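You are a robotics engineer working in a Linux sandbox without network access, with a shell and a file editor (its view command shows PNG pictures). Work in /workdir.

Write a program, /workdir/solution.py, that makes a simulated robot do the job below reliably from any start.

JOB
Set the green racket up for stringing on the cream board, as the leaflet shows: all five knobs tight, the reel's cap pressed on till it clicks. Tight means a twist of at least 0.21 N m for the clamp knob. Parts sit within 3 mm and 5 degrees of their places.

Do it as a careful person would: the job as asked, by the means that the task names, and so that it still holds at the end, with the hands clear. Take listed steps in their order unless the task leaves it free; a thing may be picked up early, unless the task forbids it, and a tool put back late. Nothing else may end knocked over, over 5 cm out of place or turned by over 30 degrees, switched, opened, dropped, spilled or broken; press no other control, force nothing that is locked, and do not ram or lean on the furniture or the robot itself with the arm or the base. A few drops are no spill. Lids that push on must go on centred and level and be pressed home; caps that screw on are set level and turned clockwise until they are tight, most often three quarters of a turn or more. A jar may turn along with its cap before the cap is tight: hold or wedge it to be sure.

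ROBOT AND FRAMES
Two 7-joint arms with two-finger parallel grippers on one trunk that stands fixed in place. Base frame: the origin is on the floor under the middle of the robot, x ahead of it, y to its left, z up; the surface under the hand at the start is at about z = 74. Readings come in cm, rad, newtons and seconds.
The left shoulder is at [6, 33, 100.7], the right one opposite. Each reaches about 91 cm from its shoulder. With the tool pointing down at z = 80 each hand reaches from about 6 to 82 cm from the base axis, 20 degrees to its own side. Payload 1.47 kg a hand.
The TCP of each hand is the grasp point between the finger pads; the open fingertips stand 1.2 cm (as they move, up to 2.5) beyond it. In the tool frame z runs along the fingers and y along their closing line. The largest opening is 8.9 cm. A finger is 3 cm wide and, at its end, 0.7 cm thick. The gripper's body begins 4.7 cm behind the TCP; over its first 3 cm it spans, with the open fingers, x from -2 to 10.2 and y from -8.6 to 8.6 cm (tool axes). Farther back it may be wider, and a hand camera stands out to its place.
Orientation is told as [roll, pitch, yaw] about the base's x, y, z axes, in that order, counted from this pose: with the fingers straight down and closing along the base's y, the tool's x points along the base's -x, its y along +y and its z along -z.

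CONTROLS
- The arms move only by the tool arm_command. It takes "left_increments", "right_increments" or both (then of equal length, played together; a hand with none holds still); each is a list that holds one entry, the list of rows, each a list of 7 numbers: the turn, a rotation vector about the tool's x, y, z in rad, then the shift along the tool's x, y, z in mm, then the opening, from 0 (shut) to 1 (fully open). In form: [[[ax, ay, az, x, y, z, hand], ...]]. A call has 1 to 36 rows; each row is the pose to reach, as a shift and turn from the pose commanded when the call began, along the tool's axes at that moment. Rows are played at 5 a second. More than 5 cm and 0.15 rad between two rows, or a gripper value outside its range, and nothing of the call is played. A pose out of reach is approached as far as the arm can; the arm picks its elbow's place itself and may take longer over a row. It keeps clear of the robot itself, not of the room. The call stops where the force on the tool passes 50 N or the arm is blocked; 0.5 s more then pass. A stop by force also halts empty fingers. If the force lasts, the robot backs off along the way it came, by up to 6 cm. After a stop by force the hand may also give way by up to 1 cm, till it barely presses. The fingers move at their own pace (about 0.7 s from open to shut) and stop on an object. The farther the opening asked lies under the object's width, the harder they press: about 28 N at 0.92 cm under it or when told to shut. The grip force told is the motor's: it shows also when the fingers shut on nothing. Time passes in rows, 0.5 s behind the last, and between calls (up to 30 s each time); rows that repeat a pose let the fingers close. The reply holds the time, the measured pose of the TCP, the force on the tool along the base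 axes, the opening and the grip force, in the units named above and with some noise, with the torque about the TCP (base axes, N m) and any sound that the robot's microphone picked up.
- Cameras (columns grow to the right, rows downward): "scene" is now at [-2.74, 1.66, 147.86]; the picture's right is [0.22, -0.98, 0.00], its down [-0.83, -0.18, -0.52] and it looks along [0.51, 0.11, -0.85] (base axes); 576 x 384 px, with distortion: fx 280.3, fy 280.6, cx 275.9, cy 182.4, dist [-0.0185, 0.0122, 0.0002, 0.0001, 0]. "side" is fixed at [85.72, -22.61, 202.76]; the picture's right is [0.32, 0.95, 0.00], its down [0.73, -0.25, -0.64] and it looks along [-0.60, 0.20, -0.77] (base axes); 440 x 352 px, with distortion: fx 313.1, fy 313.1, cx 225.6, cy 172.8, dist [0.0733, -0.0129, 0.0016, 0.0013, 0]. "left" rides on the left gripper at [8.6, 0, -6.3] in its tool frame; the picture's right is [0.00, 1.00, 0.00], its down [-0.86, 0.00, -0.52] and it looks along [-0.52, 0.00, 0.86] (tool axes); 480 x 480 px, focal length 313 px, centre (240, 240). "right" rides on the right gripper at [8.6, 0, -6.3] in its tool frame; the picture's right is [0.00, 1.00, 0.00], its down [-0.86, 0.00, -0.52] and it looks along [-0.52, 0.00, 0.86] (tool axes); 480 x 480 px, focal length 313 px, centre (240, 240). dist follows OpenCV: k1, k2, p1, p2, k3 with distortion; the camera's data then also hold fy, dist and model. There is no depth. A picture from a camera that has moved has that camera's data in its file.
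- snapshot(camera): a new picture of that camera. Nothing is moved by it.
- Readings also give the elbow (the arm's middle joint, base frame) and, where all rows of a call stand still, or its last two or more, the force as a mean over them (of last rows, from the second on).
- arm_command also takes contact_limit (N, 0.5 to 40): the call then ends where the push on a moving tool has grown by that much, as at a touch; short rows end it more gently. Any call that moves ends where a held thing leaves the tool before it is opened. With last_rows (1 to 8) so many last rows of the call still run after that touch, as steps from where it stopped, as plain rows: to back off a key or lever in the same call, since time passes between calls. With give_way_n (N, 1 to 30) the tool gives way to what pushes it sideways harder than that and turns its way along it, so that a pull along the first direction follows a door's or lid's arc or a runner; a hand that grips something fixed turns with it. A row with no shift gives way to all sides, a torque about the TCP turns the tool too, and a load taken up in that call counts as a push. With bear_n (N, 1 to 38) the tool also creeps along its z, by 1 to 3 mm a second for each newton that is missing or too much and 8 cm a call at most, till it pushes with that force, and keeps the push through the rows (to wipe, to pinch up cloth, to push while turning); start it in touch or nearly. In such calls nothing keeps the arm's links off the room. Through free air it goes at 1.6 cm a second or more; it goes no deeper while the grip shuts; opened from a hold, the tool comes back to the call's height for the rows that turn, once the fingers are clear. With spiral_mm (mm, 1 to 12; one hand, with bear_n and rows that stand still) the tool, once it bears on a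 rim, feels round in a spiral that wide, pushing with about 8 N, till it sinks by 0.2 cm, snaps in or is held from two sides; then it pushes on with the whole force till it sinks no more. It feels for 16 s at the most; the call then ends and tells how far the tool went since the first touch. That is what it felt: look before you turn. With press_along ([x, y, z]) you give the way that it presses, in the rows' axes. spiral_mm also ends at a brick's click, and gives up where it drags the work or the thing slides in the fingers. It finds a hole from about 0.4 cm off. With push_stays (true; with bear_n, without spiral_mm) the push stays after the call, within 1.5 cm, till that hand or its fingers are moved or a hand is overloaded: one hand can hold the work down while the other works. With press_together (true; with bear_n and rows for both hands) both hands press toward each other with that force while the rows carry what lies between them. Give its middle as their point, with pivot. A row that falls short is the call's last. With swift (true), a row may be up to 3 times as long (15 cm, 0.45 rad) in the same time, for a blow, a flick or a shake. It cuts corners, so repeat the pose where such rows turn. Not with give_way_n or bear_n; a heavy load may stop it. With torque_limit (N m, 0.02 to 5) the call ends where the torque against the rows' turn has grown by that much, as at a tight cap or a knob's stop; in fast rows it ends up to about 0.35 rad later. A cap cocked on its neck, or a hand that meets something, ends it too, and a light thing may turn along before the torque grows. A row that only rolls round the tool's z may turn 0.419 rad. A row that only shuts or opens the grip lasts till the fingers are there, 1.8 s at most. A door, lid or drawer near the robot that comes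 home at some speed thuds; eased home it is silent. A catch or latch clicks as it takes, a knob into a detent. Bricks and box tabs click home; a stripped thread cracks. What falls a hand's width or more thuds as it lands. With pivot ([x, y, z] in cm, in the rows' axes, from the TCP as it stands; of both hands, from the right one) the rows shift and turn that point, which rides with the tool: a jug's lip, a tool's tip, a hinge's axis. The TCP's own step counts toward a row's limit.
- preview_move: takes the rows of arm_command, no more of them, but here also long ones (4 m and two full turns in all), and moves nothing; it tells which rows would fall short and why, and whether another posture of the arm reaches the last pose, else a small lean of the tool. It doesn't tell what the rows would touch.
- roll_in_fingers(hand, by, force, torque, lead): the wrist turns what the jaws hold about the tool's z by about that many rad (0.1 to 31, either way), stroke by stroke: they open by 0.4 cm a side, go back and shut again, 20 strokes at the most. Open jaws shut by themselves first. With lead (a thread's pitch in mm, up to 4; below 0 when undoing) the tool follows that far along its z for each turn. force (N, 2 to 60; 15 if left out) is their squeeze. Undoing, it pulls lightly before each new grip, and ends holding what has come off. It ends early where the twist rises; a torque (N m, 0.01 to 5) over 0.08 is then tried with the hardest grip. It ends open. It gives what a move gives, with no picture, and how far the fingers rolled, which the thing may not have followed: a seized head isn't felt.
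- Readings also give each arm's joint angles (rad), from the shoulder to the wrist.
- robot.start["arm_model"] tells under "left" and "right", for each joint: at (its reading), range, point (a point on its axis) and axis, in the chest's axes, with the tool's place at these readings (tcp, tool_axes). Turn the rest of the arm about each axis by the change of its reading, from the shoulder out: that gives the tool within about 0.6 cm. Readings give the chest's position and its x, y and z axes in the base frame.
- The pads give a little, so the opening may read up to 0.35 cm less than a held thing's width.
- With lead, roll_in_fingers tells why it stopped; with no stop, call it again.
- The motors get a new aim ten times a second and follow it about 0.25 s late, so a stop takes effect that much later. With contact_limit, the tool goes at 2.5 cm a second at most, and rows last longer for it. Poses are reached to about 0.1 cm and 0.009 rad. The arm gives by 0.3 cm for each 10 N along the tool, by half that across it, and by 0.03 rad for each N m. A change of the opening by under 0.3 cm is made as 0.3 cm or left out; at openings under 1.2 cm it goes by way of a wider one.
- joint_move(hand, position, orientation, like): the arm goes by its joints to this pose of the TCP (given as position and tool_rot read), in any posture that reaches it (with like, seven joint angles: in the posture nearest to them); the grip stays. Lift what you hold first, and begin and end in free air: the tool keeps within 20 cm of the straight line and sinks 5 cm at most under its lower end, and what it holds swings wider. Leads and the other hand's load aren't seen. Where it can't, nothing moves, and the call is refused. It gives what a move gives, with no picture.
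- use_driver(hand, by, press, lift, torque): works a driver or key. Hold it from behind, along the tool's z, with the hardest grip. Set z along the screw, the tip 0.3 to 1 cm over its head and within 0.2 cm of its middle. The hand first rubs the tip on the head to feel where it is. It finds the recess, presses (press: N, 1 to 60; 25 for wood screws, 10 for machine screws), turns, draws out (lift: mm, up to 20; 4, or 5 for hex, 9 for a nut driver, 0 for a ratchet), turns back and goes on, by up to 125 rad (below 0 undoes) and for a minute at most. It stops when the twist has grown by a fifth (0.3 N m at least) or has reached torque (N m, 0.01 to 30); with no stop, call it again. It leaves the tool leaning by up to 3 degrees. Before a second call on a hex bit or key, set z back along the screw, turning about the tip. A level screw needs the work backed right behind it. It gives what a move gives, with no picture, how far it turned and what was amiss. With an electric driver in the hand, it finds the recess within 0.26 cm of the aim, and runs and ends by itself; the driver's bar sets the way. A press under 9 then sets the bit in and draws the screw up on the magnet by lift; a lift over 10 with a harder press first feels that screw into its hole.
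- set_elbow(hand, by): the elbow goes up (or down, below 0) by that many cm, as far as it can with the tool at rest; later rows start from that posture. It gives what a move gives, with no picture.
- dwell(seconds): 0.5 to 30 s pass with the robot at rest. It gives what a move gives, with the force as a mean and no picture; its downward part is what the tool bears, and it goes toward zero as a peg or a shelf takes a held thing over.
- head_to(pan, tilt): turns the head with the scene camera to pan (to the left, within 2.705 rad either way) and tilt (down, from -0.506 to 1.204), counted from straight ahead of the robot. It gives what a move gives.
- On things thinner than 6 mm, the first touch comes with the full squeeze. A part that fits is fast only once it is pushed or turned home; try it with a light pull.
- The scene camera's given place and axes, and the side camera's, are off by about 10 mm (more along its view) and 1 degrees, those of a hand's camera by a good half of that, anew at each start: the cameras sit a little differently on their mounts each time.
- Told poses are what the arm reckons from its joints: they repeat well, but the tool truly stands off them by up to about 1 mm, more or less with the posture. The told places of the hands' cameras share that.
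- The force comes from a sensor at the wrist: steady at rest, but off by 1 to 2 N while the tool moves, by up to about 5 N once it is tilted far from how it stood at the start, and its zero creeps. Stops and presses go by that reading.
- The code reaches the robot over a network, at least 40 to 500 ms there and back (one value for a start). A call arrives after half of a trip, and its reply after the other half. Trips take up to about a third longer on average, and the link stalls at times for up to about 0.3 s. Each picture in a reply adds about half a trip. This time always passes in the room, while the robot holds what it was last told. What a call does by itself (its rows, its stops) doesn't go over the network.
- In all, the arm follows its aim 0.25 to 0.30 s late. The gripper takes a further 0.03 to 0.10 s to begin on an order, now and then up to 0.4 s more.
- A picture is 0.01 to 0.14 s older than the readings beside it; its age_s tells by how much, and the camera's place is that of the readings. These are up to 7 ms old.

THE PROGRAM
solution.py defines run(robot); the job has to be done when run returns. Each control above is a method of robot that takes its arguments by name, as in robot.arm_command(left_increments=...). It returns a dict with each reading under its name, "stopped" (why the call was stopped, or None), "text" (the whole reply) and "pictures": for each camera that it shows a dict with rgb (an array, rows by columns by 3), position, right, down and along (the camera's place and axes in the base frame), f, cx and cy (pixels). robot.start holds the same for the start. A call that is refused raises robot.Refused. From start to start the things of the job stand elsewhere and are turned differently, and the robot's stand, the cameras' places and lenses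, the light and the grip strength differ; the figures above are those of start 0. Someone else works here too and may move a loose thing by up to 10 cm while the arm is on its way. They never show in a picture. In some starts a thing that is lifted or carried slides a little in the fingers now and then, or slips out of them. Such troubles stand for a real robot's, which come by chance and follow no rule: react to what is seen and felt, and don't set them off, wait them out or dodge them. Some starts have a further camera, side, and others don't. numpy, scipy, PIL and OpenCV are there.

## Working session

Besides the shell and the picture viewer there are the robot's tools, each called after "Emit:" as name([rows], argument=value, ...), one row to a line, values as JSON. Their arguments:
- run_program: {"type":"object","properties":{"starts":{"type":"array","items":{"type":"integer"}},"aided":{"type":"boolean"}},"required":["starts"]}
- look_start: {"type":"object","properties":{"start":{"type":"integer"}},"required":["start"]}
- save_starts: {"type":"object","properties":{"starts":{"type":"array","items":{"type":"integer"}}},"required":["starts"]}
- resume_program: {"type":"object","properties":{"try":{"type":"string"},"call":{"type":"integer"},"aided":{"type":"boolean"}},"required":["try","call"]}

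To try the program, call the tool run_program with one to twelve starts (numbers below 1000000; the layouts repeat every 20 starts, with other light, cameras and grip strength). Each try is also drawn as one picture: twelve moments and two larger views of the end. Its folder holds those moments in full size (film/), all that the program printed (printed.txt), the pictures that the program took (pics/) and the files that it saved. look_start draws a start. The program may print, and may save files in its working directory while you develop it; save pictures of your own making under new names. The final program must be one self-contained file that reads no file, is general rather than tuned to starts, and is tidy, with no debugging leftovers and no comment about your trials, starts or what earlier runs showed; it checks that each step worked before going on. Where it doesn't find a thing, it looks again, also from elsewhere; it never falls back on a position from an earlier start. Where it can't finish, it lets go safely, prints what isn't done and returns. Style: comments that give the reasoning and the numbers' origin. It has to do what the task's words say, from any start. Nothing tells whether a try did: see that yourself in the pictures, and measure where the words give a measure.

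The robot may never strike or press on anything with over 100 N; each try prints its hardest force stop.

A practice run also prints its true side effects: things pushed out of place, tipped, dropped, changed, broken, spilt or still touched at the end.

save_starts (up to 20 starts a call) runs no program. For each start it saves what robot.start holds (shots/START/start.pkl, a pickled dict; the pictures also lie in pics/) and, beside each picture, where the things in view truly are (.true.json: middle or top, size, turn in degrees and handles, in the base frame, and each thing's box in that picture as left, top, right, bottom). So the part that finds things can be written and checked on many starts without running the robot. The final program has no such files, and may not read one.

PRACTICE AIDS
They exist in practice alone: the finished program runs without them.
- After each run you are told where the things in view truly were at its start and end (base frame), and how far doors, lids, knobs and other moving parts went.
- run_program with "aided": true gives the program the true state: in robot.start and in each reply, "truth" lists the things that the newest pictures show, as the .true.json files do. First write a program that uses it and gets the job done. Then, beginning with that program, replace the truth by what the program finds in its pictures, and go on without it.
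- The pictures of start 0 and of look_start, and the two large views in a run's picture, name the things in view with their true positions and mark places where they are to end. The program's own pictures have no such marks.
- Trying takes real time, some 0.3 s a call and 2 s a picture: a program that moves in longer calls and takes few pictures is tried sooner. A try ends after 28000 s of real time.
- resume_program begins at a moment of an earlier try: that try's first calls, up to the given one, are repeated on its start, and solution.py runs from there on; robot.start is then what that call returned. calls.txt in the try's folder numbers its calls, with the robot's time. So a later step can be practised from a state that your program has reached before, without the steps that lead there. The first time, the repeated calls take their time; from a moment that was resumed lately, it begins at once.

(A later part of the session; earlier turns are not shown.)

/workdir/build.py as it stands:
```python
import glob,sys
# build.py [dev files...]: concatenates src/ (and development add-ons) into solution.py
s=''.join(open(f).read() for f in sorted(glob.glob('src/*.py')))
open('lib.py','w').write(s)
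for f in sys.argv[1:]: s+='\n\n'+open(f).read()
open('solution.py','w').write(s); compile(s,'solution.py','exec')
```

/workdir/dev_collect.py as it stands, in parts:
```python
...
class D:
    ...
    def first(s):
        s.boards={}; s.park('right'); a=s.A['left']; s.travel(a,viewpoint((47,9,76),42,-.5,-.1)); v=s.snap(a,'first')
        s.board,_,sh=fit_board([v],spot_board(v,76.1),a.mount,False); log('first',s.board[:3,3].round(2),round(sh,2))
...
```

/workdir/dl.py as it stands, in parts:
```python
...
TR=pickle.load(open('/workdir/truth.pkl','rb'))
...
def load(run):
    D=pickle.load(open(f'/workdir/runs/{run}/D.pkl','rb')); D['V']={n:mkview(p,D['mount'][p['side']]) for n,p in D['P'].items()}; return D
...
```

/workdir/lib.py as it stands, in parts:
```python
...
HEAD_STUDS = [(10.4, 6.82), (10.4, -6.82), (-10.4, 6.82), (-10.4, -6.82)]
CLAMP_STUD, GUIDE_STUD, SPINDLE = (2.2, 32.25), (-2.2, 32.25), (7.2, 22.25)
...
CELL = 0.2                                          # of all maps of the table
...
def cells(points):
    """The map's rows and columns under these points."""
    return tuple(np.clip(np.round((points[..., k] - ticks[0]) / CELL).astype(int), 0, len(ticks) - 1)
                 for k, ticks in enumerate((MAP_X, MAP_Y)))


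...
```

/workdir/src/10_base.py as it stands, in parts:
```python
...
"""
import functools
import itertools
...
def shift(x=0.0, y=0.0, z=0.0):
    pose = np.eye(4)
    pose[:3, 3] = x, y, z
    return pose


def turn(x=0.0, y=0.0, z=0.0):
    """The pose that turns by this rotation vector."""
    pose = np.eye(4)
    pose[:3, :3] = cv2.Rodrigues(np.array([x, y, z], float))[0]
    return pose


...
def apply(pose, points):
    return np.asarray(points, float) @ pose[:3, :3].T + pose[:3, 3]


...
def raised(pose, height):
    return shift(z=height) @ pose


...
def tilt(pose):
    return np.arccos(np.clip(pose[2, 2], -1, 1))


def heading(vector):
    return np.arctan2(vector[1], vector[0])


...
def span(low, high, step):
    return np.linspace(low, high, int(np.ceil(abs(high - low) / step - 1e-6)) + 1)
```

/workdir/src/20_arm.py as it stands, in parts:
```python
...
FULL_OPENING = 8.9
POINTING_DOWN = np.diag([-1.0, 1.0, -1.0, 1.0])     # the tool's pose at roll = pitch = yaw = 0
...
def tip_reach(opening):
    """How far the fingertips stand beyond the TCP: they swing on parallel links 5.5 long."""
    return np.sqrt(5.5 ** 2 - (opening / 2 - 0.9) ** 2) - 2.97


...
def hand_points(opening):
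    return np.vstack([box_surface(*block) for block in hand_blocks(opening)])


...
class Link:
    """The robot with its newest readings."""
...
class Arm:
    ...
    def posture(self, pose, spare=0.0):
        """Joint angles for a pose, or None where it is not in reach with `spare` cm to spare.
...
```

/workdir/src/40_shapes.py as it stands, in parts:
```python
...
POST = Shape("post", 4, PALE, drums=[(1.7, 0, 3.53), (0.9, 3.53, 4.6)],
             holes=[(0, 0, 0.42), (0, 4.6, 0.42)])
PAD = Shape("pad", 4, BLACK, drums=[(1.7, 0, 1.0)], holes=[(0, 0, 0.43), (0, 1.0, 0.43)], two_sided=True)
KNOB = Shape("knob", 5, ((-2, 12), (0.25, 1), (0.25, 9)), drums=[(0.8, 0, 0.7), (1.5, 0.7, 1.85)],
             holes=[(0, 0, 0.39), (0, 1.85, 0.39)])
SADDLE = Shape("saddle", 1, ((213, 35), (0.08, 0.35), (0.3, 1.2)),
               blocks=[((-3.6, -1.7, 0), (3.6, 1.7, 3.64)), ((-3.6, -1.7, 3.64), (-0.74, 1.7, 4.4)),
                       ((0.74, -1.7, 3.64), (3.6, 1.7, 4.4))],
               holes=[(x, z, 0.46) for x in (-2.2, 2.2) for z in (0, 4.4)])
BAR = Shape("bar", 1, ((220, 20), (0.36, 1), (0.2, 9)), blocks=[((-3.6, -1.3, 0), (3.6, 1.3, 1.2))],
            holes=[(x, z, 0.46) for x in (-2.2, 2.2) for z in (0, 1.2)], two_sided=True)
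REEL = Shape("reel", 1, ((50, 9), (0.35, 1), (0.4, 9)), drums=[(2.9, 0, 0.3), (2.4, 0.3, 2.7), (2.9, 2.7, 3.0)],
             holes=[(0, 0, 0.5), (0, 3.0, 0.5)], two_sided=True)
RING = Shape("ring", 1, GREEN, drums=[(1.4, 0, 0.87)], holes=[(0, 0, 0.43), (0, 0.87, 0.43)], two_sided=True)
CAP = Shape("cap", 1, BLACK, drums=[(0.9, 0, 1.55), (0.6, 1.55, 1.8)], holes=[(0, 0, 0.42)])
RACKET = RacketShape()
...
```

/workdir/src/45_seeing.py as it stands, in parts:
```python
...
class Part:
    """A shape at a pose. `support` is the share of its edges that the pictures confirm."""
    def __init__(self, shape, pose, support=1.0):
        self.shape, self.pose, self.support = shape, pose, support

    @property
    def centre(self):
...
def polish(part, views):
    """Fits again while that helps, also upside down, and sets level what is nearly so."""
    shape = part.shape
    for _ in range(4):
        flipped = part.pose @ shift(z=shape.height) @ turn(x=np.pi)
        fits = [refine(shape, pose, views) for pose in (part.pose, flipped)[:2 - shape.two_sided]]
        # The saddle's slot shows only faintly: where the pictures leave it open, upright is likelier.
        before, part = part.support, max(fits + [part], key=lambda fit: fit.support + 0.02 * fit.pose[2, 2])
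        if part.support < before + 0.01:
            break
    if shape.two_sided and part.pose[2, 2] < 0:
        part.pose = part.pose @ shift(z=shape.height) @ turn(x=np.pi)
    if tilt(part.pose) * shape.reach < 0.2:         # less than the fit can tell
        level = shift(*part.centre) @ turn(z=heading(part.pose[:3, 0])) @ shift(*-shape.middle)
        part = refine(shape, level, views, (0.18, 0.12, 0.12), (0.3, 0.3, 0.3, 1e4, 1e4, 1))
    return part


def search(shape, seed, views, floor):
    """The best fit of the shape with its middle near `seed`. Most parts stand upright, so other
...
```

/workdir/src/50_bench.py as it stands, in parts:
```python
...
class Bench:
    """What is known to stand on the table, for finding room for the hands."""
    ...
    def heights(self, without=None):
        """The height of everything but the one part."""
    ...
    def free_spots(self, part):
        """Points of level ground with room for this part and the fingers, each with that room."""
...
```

View /workdir/v/a.png

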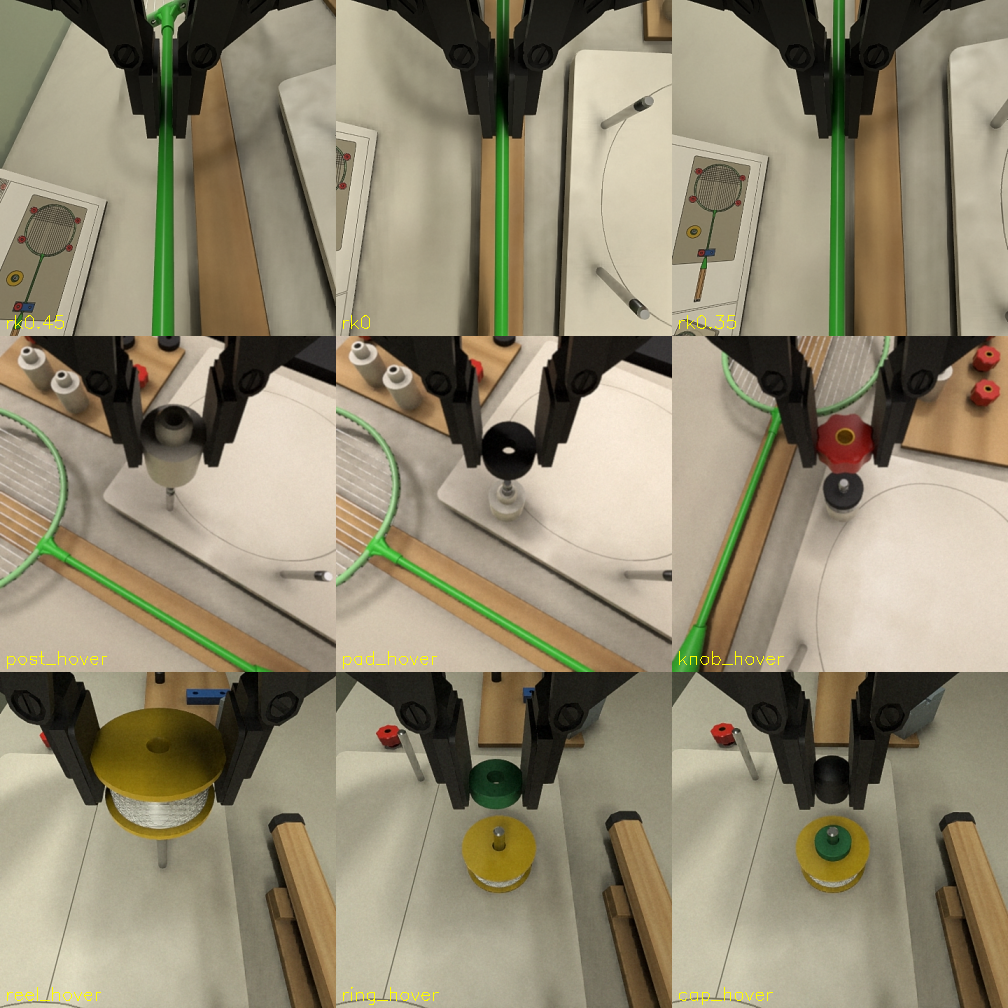

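```bash
cd /workdir && cat > src/60_plan.py <<'E'


# --------------------------------------------------------------------------- choosing a grip

# For each shape: the height on its axis of the point that is gripped, how far the fingertips go
# past that point at most, and how far the tool may lean against the axis while it is mounted.
# On the post, the saddle and the reel the tips stay high enough for the stud to miss the palm.
GRIPS = {POST: (2.6, 0.7, 0.8), SADDLE: (3.0, 1.0, 0.8), BAR: (0.9, 0.7, 0.55), PAD: (0.75, 0.55, 0.27),
         KNOB: (1.4, 0.9, 0.27), REEL: (2.85, 2.0, 0.55), RING: (0.62, 0.45, 0.27), CAP: (1.0, 0.7, 0.27)}
YAWS = np.arange(24) * -np.pi / 12          # clockwise, as the knobs are turned
# From roomy to tight: the margin round the hand, the opening beyond the part's width, the cost.
FITS = (0.8, 1.8, 0.0), (0.4, 1.3, 0.5), (0.2, 0.9, 1.3)
TRAVEL_HEIGHT = 11.5    # of the hand and its load over the table: a loose knob on its stud reaches 10.3
MOST_TILT = 1.15        # of the tool; beyond that the wrist comes down to the table

Plan = collections.namedtuple("Plan", "cost arm part grip width opening goal sweep")


@functools.lru_cache(maxsize=None)
def grips(shape):
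    """The tool's poses in the part's frame, each with the width gripped, its lean and its cost."""
    found = []
    if shape is RACKET:
        # It balances near y = 21. The fingers have to stay between the throat and the saddle.
        for y, roll, pitch, yaw in itertools.product(span(17, 28, 1.4), span(-0.54, 0.54, 0.18),
                                                     span(-0.5, 0.5, 0.17), (-np.pi / 2, np.pi / 2)):
            pose = shift(y=y) @ turn(y=roll) @ turn(z=yaw) @ turn(y=pitch) @ POINTING_DOWN
            found.append((pose @ shift(z=0.78 - tip_reach(shape.width)), shape.width, 0.0, 0.12 * abs(y - 20)))
    else:
        height, deepest, _ = GRIPS[shape]
        sides = [(yaw, shape.width, 0.0) for yaw in (YAWS[::12] if shape.blocks else YAWS)]
        if shape.blocks:
            sides += [(yaw, 2 * shape.highs[:, 0].max(), 0.8) for yaw in YAWS[6::12]]
        leans = np.r_[0.13, -0.13, 0.39, -0.39, -YAWS - np.pi]
        for (yaw, width, cost), lean, offset, share in itertools.product(
                sides, leans, (0, 0.5, -0.5, 0.9, -0.9), span(0, 1, 0.25)):
            # A part that lies across the fingers is safe only once they reach past its axis.
            depth = deepest + share * (0.08 + 0.3 * abs(np.sin(lean)) - deepest)
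            pose = turn(z=yaw) @ shift(z=height) @ turn(y=lean) @ POINTING_DOWN
            found.append((pose @ shift(offset, 0, depth - tip_reach(width)), width, abs(lean),
                          cost + 0.9 * share + 0.5 * abs(offset)))
    return tuple(map(np.array, zip(*found)))


class Room:
    """Tells where a hand can go while the bench stands as it does, but for one part."""

    def __init__(self, bench, without=None):
        self.floor, self.heights, self.known = bench.floor, bench.heights(without), {}
        discs = {margin: cv2.getStructuringElement(cv2.MORPH_ELLIPSE, (2 * round(margin / CELL) + 1,) * 2)
                 for margin, _, _ in FITS}
        self.widened = {margin: cv2.dilate(self.heights, disc) for margin, disc in discs.items()}

    def clearance(self, points, margin):
        return points[..., 2] - self.widened[margin][cells(points)]

    def is_clear(self, pose, opening, margin):
        """The fingertips may come within 0.12 of what is under them, the rest of the hand within 0.6."""
        points = hand_points(round(opening, 1))
        needed = np.clip(0.12 + 0.08 * (tip_reach(opening) - 1 - points[:, 2]), 0.12, 0.6)
        return all((self.clearance(apply(pose, points[::every]), margin) > needed[::every]).all()
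                   for every in (13, 1))

    def reaches(self, arm, pose):
        """Whether the arm reaches the pose, and the place above it from which it travels."""
        key = arm.side, np.round(pose[:3, :3], 2).tobytes(), np.round(2 * pose[:3, 3]).tobytes()
        if key not in self.known:
            rise = max(self.floor + TRAVEL_HEIGHT + 4 - pose[2, 3], 0) + 2
            self.known[key] = all(arm.posture(raised(pose, z), 0.9) is not None for z in (rise, 0))
        return self.known[key]

    def fits(self, arm, pose, openings, margin):
        key = arm.side, (np.round(pose, 2) + 0.0).tobytes(), openings, margin
        if key not in self.known:
            self.known[key] = (np.linalg.norm(apply(pose, (0, 0, -24.7)) - arm.shoulder) < 72
                               and all(self.is_clear(pose, opening, margin) for opening in openings)
                               and self.reaches(arm, pose))
        return self.known[key]

    def in_sight(self, point, eye):
        return (self.clearance(point + np.outer(span(0.15, 0.6, 0.02), eye - point), 0.2) > 0).all()


def longest_run(flags):
    """The start and the length of the longest stretch of true flags, which are joined in a ring."""
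    def length(start):
        return next((k for k in range(len(flags)) if not flags[(start + k) % len(flags)]), len(flags))

    start = max(range(len(flags)), key=length)
    return start, length(start)


def plan_move(arm, part, room, targets, mounting, luck):
    """The best grip with which the arm can both take the part and set it down at one of the
    targets, or None. A target is a list of poses that are equally good. `luck` adds to the cost of
    the grips, so that one that has failed is not chosen for ever."""
    shape = part.shape
    poses, widths, leans, costs = grips(shape)
    tilts = np.arccos(np.clip([-(pose @ poses)[:, 2, 2] for pose in (part.pose, targets[0][0])], -1, 1)).max(0)
    usable = tilts < MOST_TILT
    if mounting and shape is not RACKET:
        usable &= leans < GRIPS[shape][2]
    costs = costs + 2 * tilts + 2 * leans * mounting + luck(len(costs))
    screwing = mounting and shape is KNOB
    for cost, i, margin, play in sorted((costs[i] + extra, i, margin, play)
                                        for i in np.flatnonzero(usable) for margin, play, extra in FITS):
        openings = min(widths[i] + play, FULL_OPENING), widths[i]
        pick = part.pose @ poses[i]
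        if not room.fits(arm, pick, openings, margin):
            continue
        if margin == FITS[0][0] and shape is not RACKET and not room.in_sight(
                part.centre, apply(raised(pick, 3), arm.mount[:3, 3])):
            continue
        for goals in targets:
            start, length = longest_run([room.fits(arm, goal @ poses[i], openings, margin) for goal in goals])
            # A knob needs room for strokes of at least 1.3 rad, and begins at their start.
            if length >= (6 if screwing else 1):
                goal = goals[(start + (0 if screwing else length // 2)) % len(goals)]
                return Plan(cost, arm, part, poses[i], widths[i], openings[0], goal,
                            (min(length, 22) - 1) * np.pi / 12)
    return None


def turned_about(pose, shape):
    """The poses that look the same as this one: any yaw of a round part, both ways round of a block."""
    return [pose] if shape is RACKET else [pose @ turn(z=yaw) for yaw in (YAWS[::12] if shape.blocks else YAWS)]


def plan_relay(arms, part, bench, room, seat, luck):
    """A move to a free spot, for a part that cannot go straight to its seat because it lies
    askew, is hemmed in, or is in reach of the wrong arm only."""
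    shape = part.shape
    taker = min(arms, key=lambda arm: np.linalg.norm(seat[:3, 3] - arm.shoulder))
    # What lies upside down takes two moves, and is laid on its side by the first.
    attitudes = [turn()] if tilt(part.pose) < 2.0 else [turn(x=np.pi / 2), turn(y=np.pi / 2)]
    spots = bench.free_spots(part)
    for arm, attitude in itertools.product(sorted(arms, key=lambda arm: np.linalg.norm(part.centre - arm.shoulder)),
                                           attitudes):
        def awkwardness(spot):
            """Both arms work best 35 to 58 from their shoulders."""
            point, free = spot
            reaches = [np.hypot(*(point - each.shoulder)[:2]) for each in (arm, taker)]
            return sum(max(abs(reach - 46.5) - 11.5, 0) for reach in reaches) - 2 * min(free, 7)

        body = attitude @ shift(*-shape.middle)
        body = raised(body, -apply(body, shape.skin)[:, 2].min())
        chosen = []
        for point, _ in sorted(spots, key=awkwardness):
            if len(chosen) < 5 and all(np.linalg.norm(point - other) > 7 for other in chosen):
                chosen.append(point)
        targets = [[shift(*point) @ turn(z=yaw) @ body for yaw in YAWS] for point in chosen]
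        plan = plan_move(arm, part, room, targets, False, luck) if targets else None
        if plan:
            return plan
    return None
E
sed -i 's/^import functools/import collections\nimport functools/' src/10_base.py
python3 - <<'E'
s=open('/workdir/src/45_seeing.py').read()
s=s.replace('''        self.shape, self.pose, self.support = shape, pose, support
''','''        self.shape, self.pose, self.support = shape, pose, support
        self.merit = 1.0        # how sure it is that this is the part
''')
s=s.replace('''    return part


def search(''','''    if shape.drums:     # any turn about its axis is the same: take the one that makes y level
        part.pose = part.pose @ turn(z=heading(part.pose[2, :2]) if tilt(part.pose) > 0.01 else 0)
    return part


def search(''')
open('/workdir/src/45_seeing.py','w').write(s)
E
cat > q9.py <<'E'
# offline: can every part of every layout be planned?
from q3 import *
import types
class R: pass
def arms_for(s):
    r=R(); r.start=pickle.load(open(f'shots/{s}/start.pkl','rb')); l=Link(r); return [Arm(l,h) for h in('left','right')]
luck=lambda n:0
if __name__=='__main__':
  for s in range(20):
    A=arms_for(s); T=TR[s]; g=lambda k:[t for t in T if k in t[0]]
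    b=g('board')[0]; B=shift(b[1][0],b[1][1],76.1)@turn(z=np.radians(b[2]+90))@shift(y=-11.2)
    r=g('racket')[0]; Rk=shift(*r[1])@turn(z=np.radians(r[2]+90))@shift(y=-21.4)
    bench=Bench(B,[a.shoulder for a in A]); bench.racket=Part(RACKET,Rk); bench.rest=Rk
    bench.mounted=[Part(POST,shift(*k,0)) for k in HEAD_STUDS]+[Part(SADDLE,shift(0,32.25,0))]
    t0=time.process_time(); room=Room(bench,bench.racket); out=[]
    for a in A:
        p=plan_move(a,bench.racket,room,[[B@shift(z=4)]],True,luck)
        out.append(None if p is None else (round(p.cost,1),apply(p.grip,(0,0,1.7))[1].round(0),(p.grip[:3,2]).round(2),p.grip[1,0].round()))
    bench.racket=Part(RACKET,B@shift(z=4)); bench.mounted+=[Part(PAD,shift(*k,4.6)) for k in HEAD_STUDS]+[Part(BAR,shift(0,32.25,4.4))]
    room=Room(bench); ks=[]
    for st in HEAD_STUDS+[CLAMP_STUD]:
        kn=Part(KNOB,B@shift(-3,-30,-1.3) if st!=CLAMP_STUD else B@shift(-3,45,-1.3)); o=''
        for a in A:
            p=plan_move(a,kn,room,[turned_about(B@shift(*st,5.55),KNOB)],True,luck)
            if p: o+=f'{a.side[0]}{p.cost:.1f}/{p.sweep:.1f} '
        ks.append(o)
    print(s,out,ks,round(time.process_time()-t0,1))
E
export OMP_NUM_THREADS=1; python3 build.py && python3 q9.py | sed 's/np.float64//g; s/array//g'
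```

```text
0 [((0.0), (20.0), ([ 0.,  0., -1.]), (1.0)), ((0.4), (17.0), ([ 0.,  0., -1.]), (1.0))] ['l0.0/5.5 r0.0/5.5 ', 'l0.0/5.5 r0.0/5.5 ', 'l0.0/5.5 r0.0/5.5 ', 'l0.0/5.5 r0.0/5.5 ', 'l0.5/5.5 '] 2.1
1 [((1.6), (25.0), ([ 0.33, -0.33, -0.88]), (1.0)), ((1.2), (17.0), ([ 0.35,  0.17, -0.92]), (-1.0))] ['', 'r0.5/1.3 ', 'r0.0/5.5 ', 'r0.0/5.5 ', 'l0.8/5.5 '] 13.8
2 [((0.1), (21.0), ([ 0.,  0., -1.]), (1.0)), ((0.4), (20.0), ([ 0.  ,  0.17, -0.99]), (-1.0))] ['l0.0/5.5 r0.0/5.5 ', 'l0.0/5.5 r0.0/5.5 ', 'l0.0/5.5 r0.0/5.5 ', 'l0.0/5.5 r0.0/5.5 ', 'l0.5/5.5 '] 1.4
3 [((0.0), (20.0), ([ 0.,  0., -1.]), (1.0)), ((0.5), (20.0), ([ 0.18,  0.17, -0.97]), (-1.0))] ['l0.0/5.5 r0.0/5.5 ', 'l0.0/5.5 r0.0/5.5 ', 'l0.0/5.5 r0.0/5.5 ', 'l0.0/5.5 r0.0/5.5 ', 'l0.5/5.5 '] 1.4
4 [((0.0), (20.0), ([ 0.,  0., -1.]), (1.0)), ((0.4), (17.0), ([ 0.,  0., -1.]), (1.0))] ['l0.0/5.5 r0.0/5.5 ', 'l0.0/5.5 r0.0/5.5 ', 'l0.0/5.5 r0.0/5.5 ', 'l0.0/5.5 r0.0/5.5 ', 'l0.5/5.5 '] 1.4
5 [((0.9), (18.0), ([ 0.17, -0.33, -0.93]), (1.0)), ((0.0), (20.0), ([ 0.,  0., -1.]), (1.0))] ['l1.3/5.5 r0.0/5.5 ', 'l1.3/1.6 r0.0/5.5 ', 'l1.3/5.5 r0.0/5.5 ', 'l1.3/5.5 r0.0/5.5 ', 'l0.5/5.5 '] 1.5
6 [((0.0), (20.0), ([ 0.,  0., -1.]), (1.0)), ((0.5), (20.0), ([ 0.18,  0.17, -0.97]), (-1.0))] ['l0.0/5.5 r0.2/2.1 ', 'l0.0/5.5 r0.0/5.5 ', 'l0.0/5.5 r0.0/5.5 ', 'l0.0/5.5 r0.0/5.5 ', 'l0.5/5.5 '] 1.6
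7 [((0.0), (20.0), ([ 0.,  0., -1.]), (1.0)), ((0.7), (20.0), ([ 0.  ,  0.33, -0.94]), (-1.0))] ['l0.0/5.5 r0.5/2.4 ', 'l0.0/5.5 r0.0/5.5 ', 'l0.5/1.8 r0.0/3.9 ', 'l0.0/5.5 r0.0/5.5 ', 'l0.5/5.5 '] 4.5
8 [((0.0), (20.0), ([ 0.,  0., -1.]), (1.0)), ((0.9), (18.0), ([ 0.17,  0.33, -0.93]), (-1.0))] ['l0.0/5.5 ', 'l0.0/5.5 r0.0/5.5 ', 'l0.0/5.5 r0.0/5.5 ', 'l0.0/5.5 r0.0/5.5 ', 'l0.5/5.5 '] 13.9
9 [((0.0), (20.0), ([ 0.,  0., -1.]), (1.0)), ((0.0), (20.0), ([ 0.,  0., -1.]), (1.0))] ['l0.0/5.5 r0.0/5.5 ', 'l0.0/5.5 r0.0/5.5 ', 'l0.0/5.5 r0.0/5.5 ', 'l0.0/5.5 r0.0/5.5 ', 'l0.5/5.5 '] 1.2
10 [((0.0), (20.0), ([ 0.,  0., -1.]), (1.0)), ((0.0), (20.0), ([ 0.,  0., -1.]), (1.0))] ['l0.0/5.5 r0.0/5.5 ', 'l0.0/5.5 r0.0/5.5 ', 'l0.0/5.5 r0.0/5.5 ', 'l0.0/5.5 r0.0/5.5 ', 'l0.5/5.5 '] 1.2
11 [None, ((0.8), (20.0), ([ 0.35,  0.17, -0.92]), (-1.0))] ['', 'r0.5/1.8 ', 'r0.0/5.5 ', 'r0.0/5.5 ', 'l0.2/5.5 '] 12.5
12 [((0.0), (20.0), ([ 0.,  0., -1.]), (1.0)), ((0.0), (20.0), ([ 0.,  0., -1.]), (1.0))] ['l0.0/5.5 r0.0/5.5 ', 'l0.0/5.5 r0.0/5.5 ', 'l0.0/5.5 r0.0/5.5 ', 'l0.0/5.5 r0.0/5.5 ', 'l0.5/5.5 '] 1.3
13 [((0.0), (20.0), ([ 0.,  0., -1.]), (1.0)), ((0.0), (20.0), ([ 0.,  0., -1.]), (1.0))] ['l0.0/5.5 r0.0/5.5 ', 'l0.0/5.5 r0.0/5.5 ', 'l0.0/5.5 r0.0/5.5 ', 'l0.0/5.5 r0.0/5.5 ', 'l0.5/5.5 '] 1.3
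14 [None, ((0.8), (20.0), ([ 0.35,  0.17, -0.92]), (-1.0))] ['', 'r0.2/1.8 ', 'r0.0/5.5 ', 'r0.0/5.5 ', 'l0.5/5.5 '] 11.4
15 [((0.3), (22.0), ([ 0.,  0., -1.]), (1.0)), ((0.4), (17.0), ([ 0.,  0., -1.]), (1.0))] ['l0.0/5.5 r0.0/5.5 ', 'l0.0/5.5 r0.0/5.5 ', 'l0.0/5.5 r0.0/5.5 ', 'l0.0/5.5 r0.0/5.5 ', 'l0.5/5.5 '] 1.0
16 [((0.0), (20.0), ([ 0.,  0., -1.]), (1.0)), ((0.5), (20.0), ([ 0.18,  0.17, -0.97]), (-1.0))] ['l0.0/5.5 r0.8/1.6 ', 'l0.0/5.5 r0.0/5.5 ', 'l0.0/5.5 r0.0/5.5 ', 'l0.0/5.5 r0.0/5.5 ', 'l0.5/5.5 '] 2.0
17 [((0.0), (20.0), ([ 0.,  0., -1.]), (1.0)), ((0.0), (20.0), ([ 0.,  0., -1.]), (1.0))] ['l0.5/5.5 r0.0/5.5 ', 'l0.5/5.5 r0.0/5.5 ', 'l0.5/5.5 r0.0/5.5 ', 'l0.5/5.5 r0.0/5.5 ', 'l0.5/5.5 '] 1.0
18 [((0.0), (20.0), ([ 0.,  0., -1.]), (1.0)), ((0.2), (18.0), ([ 0.,  0., -1.]), (1.0))] ['l0.0/5.5 r0.0/5.5 ', 'l0.0/5.5 r0.0/5.5 ', 'l0.0/5.5 r0.0/5.5 ', 'l0.0/5.5 r0.0/5.5 ', 'l0.5/5.5 '] 1.0
19 [None, ((0.8), (20.0), ([ 0.35,  0.17, -0.92]), (-1.0))] ['', 'r1.3/1.6 ', 'r0.0/5.5 ', 'r0.0/5.5 ', 'l0.5/5.5 '] 10.5
```

```bash
cd /workdir && cut -c1-150 runs/013_start40/log.txt | sed -n '1,14p;20,42p'; cut -c1-170 runs/013_start0/log.txt | sed -n '3,20p'
```

```text
first [36.65 10.76 76.1 ] 0.87
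right 6 [36.632 10.893 76.14 ] -0.0503 [ 0.33 -0.34 -0.62] [-0.005 -0.001  0.009] 0.87 37.6
post bottom -0.02 seat 0 73.6 [46.22  3.31 80.38] F [-0.1  0.3  0. ] T [-0.04  0.01 -0.01] w 3.4 19.8 stopped in row 30 (right hand): the force on the
pad bottom 6.28 seat 4.6 99.9 [46.14  3.35 85.47] F [ 0.2 -0.6 -0.8] T [-0.01 -0.04 -0.01] w 3.15 20.0 stopped in row 5 (right hand): the force on the
knob bottom 6.24 seat 6.0 131.8 [46.85  2.94 85.43] F [0.4 0.  0.2] T [-0.03  0.05  0.  ] w 3.15 20.2 stopped in row 4 (right hand): the force on the 
stroke 0 2.4 z 6.18 136.5 [46.2   3.95 85.37] F [-1.1 -0.3  3. ] T [-0.1   0.04  0.02] w 3.15 20.2  {}
pull z 6.18 138.6 [46.2   3.95 85.37] F [-0.3  0.3 -0.9] T [-0.01 -0.03 -0.02] w 3.15 20.1 stopped in row 6 (right hand): the force on the tool change
back z 6.18 142.8 [46.19  3.93 85.37] F [ 3.8  3.9 -2.7] T [ 0.08 -0.06  0.01] w 3.15 19.6  {}
stroke 1 4.8 z 6.18 155.6 [46.1   3.98 85.37] F [2.  2.3 0.7] T [ 0.05 -0.15  0.05] w 3.15 19.9  {}
stroke 2 7.2 z 6.10 168.2 [46.15  3.94 85.29] F [-0.3  2.3  2.2] T [0.03 0.02 0.04] w 3.12 19.7  {}
stroke 3 9.6 z 5.97 180.7 [46.15  3.96 85.17] F [-3.3 -0.7 -0.3] T [ 0.03 -0.04  0.01] w 3.12 19.5  {}
stroke 4 12.0 z 6.00 193.0 [46.17  3.94 85.19] F [-3.6 -0.6  0.2] T [ 0.   -0.02  0.  ] w 3.08 20.5  {}
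stroke 5 14.4 z 5.96 205.4 [46.21  3.9  85.15] F [-0.2  1.7  2.4] T [-0.04 -0.01  0.03] w 3.04 20.2  {}
stroke 6 16.8 z 5.88 217.7 [46.15  3.95 85.07] F [-3.7 -1.1  0.2] T [ 0.01 -0.02  0.  ] w 2.96 20.2  {}
stroke 12 31.2 z 5.56 292.1 [46.11  3.96 84.75] F [-1.2  2.7  0. ] T [0.22 0.11 0.03] w 2.93 19.5  {}
stroke 13 33.6 z 5.53 304.3 [46.16  3.94 84.72] F [-1.7  1.   0. ] T [ 0.25  0.04 -0.02] w 2.96 20.1  {}
stroke 14 36.0 z 5.53 316.4 [46.13  3.97 84.72] F [-3.6  0.2 -0.4] T [0.32 0.04 0.01] w 2.96 20.0  {}
stroke 15 38.1 z 5.52 328.3 [46.07  3.72 84.71] F [-0.7  0.9 -0.4] T [-0.14  0.06 -0.24] w 2.93 20.1 stopped in row 18 (right hand): the torque grew b
rest 329.7 [46.07  3.72 84.71] F [ 1.1  1.3 -0.5] T [-0.23  0.03 -0.11] w 2.93 20.0  {}
more 0 330.7 [46.07  3.8  84.7 ] F [ 0.6  0.3 -0.5] T [-0.04 -0.06  0.37] w 2.93 19.8  {}
more 1 331.8 [46.12  3.86 84.7 ] F [1.1 0.6 1.3] T [-0.07  0.07  0.46] w 2.96 19.8  {}
more 2 332.8 [46.14  3.96 84.69] F [-0.4  2.5  2.1] T [-0.03  0.    0.38] w 3.04 19.3  {}
more 3 333.9 [46.24  3.97 84.66] F [0.9 3.9 1.4] T [ 0.02 -0.01  0.33] w 3.12 20.1  {}
more 4 335.0 [46.39  3.93 84.66] F [1.6 1.5 1.7] T [ 0.02 -0.02  0.21] w 3.15 19.6  {}
more 5 336.1 [46.33  4.07 84.66] F [2.1 1.7 1.8] T [ 0.   -0.05  0.16] w 3.12 19.3  {}
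more 6 337.1 [46.32  4.27 84.65] F [2.9 4.1 1.2] T [ 0.01 -0.01  0.16] w 3.08 19.8  {}
more 7 338.1 [46.45  4.28 84.68] F [4.3 6.9 0.2] T [ 0.17 -0.11  0.06] w 2.96 19.4  {}
more 8 339.2 [46.49  4.18 84.68] F [ 4.9  8.  -0.4] T [0.12 0.08 0.45] w 2.96 19.9  {}
more 9 340.3 [46.63  4.01 84.65] F [2.3 3.9 1.3] T [0.09 0.04 0.36] w 3.08 19.8  {}
more 10 341.3 [46.7   3.87 84.65] F [2.1 0.4 2.6] T [-0.04  0.01  0.33] w 3.12 19.6  {}
more 11 342.4 [46.73  4.05 84.65] F [-1.  -3.8  4.7] T [-0.09  0.02  0.21] w 3.15 19.4  {}
more 12 343.4 [46.84  4.18 84.67] F [ 0.6 -2.1  3.4] T [-0.06 -0.01  0.14] w 3.12 19.8  {}
more 13 344.5 [46.95  4.29 84.64] F [2.2 0.6 2.3] T [0.03 0.05 0.06] w 3.04 19.9  {}
reel bottom -0.02 seat 0 54.3 [44.99 32.85 79.01] F [-0.1 -0.4  0.3] T [ 0.07 -0.03  0.01] w 5.62 27.9 stopped in row 24 (left hand): the force on the tool changed by as 
ring bottom 2.92 seat 3 85.3 [45.03 32.75 81.74] F [ 0.3 -0.1  0.9] T [0.04 0.09 0.  ] w 2.77 28.3 stopped in row 12 (left hand): the force on the tool changed by as muc 
cap bottom 4.93 seat 3.9 116.1 [45.04 32.78 83.89] F [-0.1  0.   0. ] T [ 0.    0.06 -0.01] w 1.81 27.9 stopped in row 5 (left hand): the force on the tool changed by as 
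bear 4 z 4.03 118.4 [45.04 32.75 82.99] F [-0.5 -0.2  0.6] T [ 0.02 -0.03  0.  ] w 1.81 27.9  {}

bear 8 z 4.01 120.6 [45.04 32.75 82.97] F [-4.4  0.   9.5] T [0.04 0.06 0.  ] w 1.81 28.4  {}

bear 14 z 4.00 122.9 [45.05 32.75 82.96] F [-6.8  0.1 14. ] T [0.05 0.09 0.01] w 1.81 27.4  {}

bear 20 z 3.99 125.1 [45.05 32.75 82.95] F [-10.    0.   20.7] T [0.07 0.18 0.01] w 1.81 28.6  {}

bear 28 z 3.57 127.4 [45.05 32.74 82.53] F [-12.4   0.3  27.4] T [0.03 0.44 0.01] w 1.81 27.7  {}

bear 36 z 3.56 129.6 [45.05 32.74 82.52] F [-16.5   0.3  36. ] T [0.06 0.54 0.01] w 1.81 28.3  {}
clock: 129.6
left_position: [45.05, 32.74, 82.52]
left_tool_rot: [-0.004, 0.005, 1.57]
left_ft_force: [-16.5, 0.3, 36.0]
```

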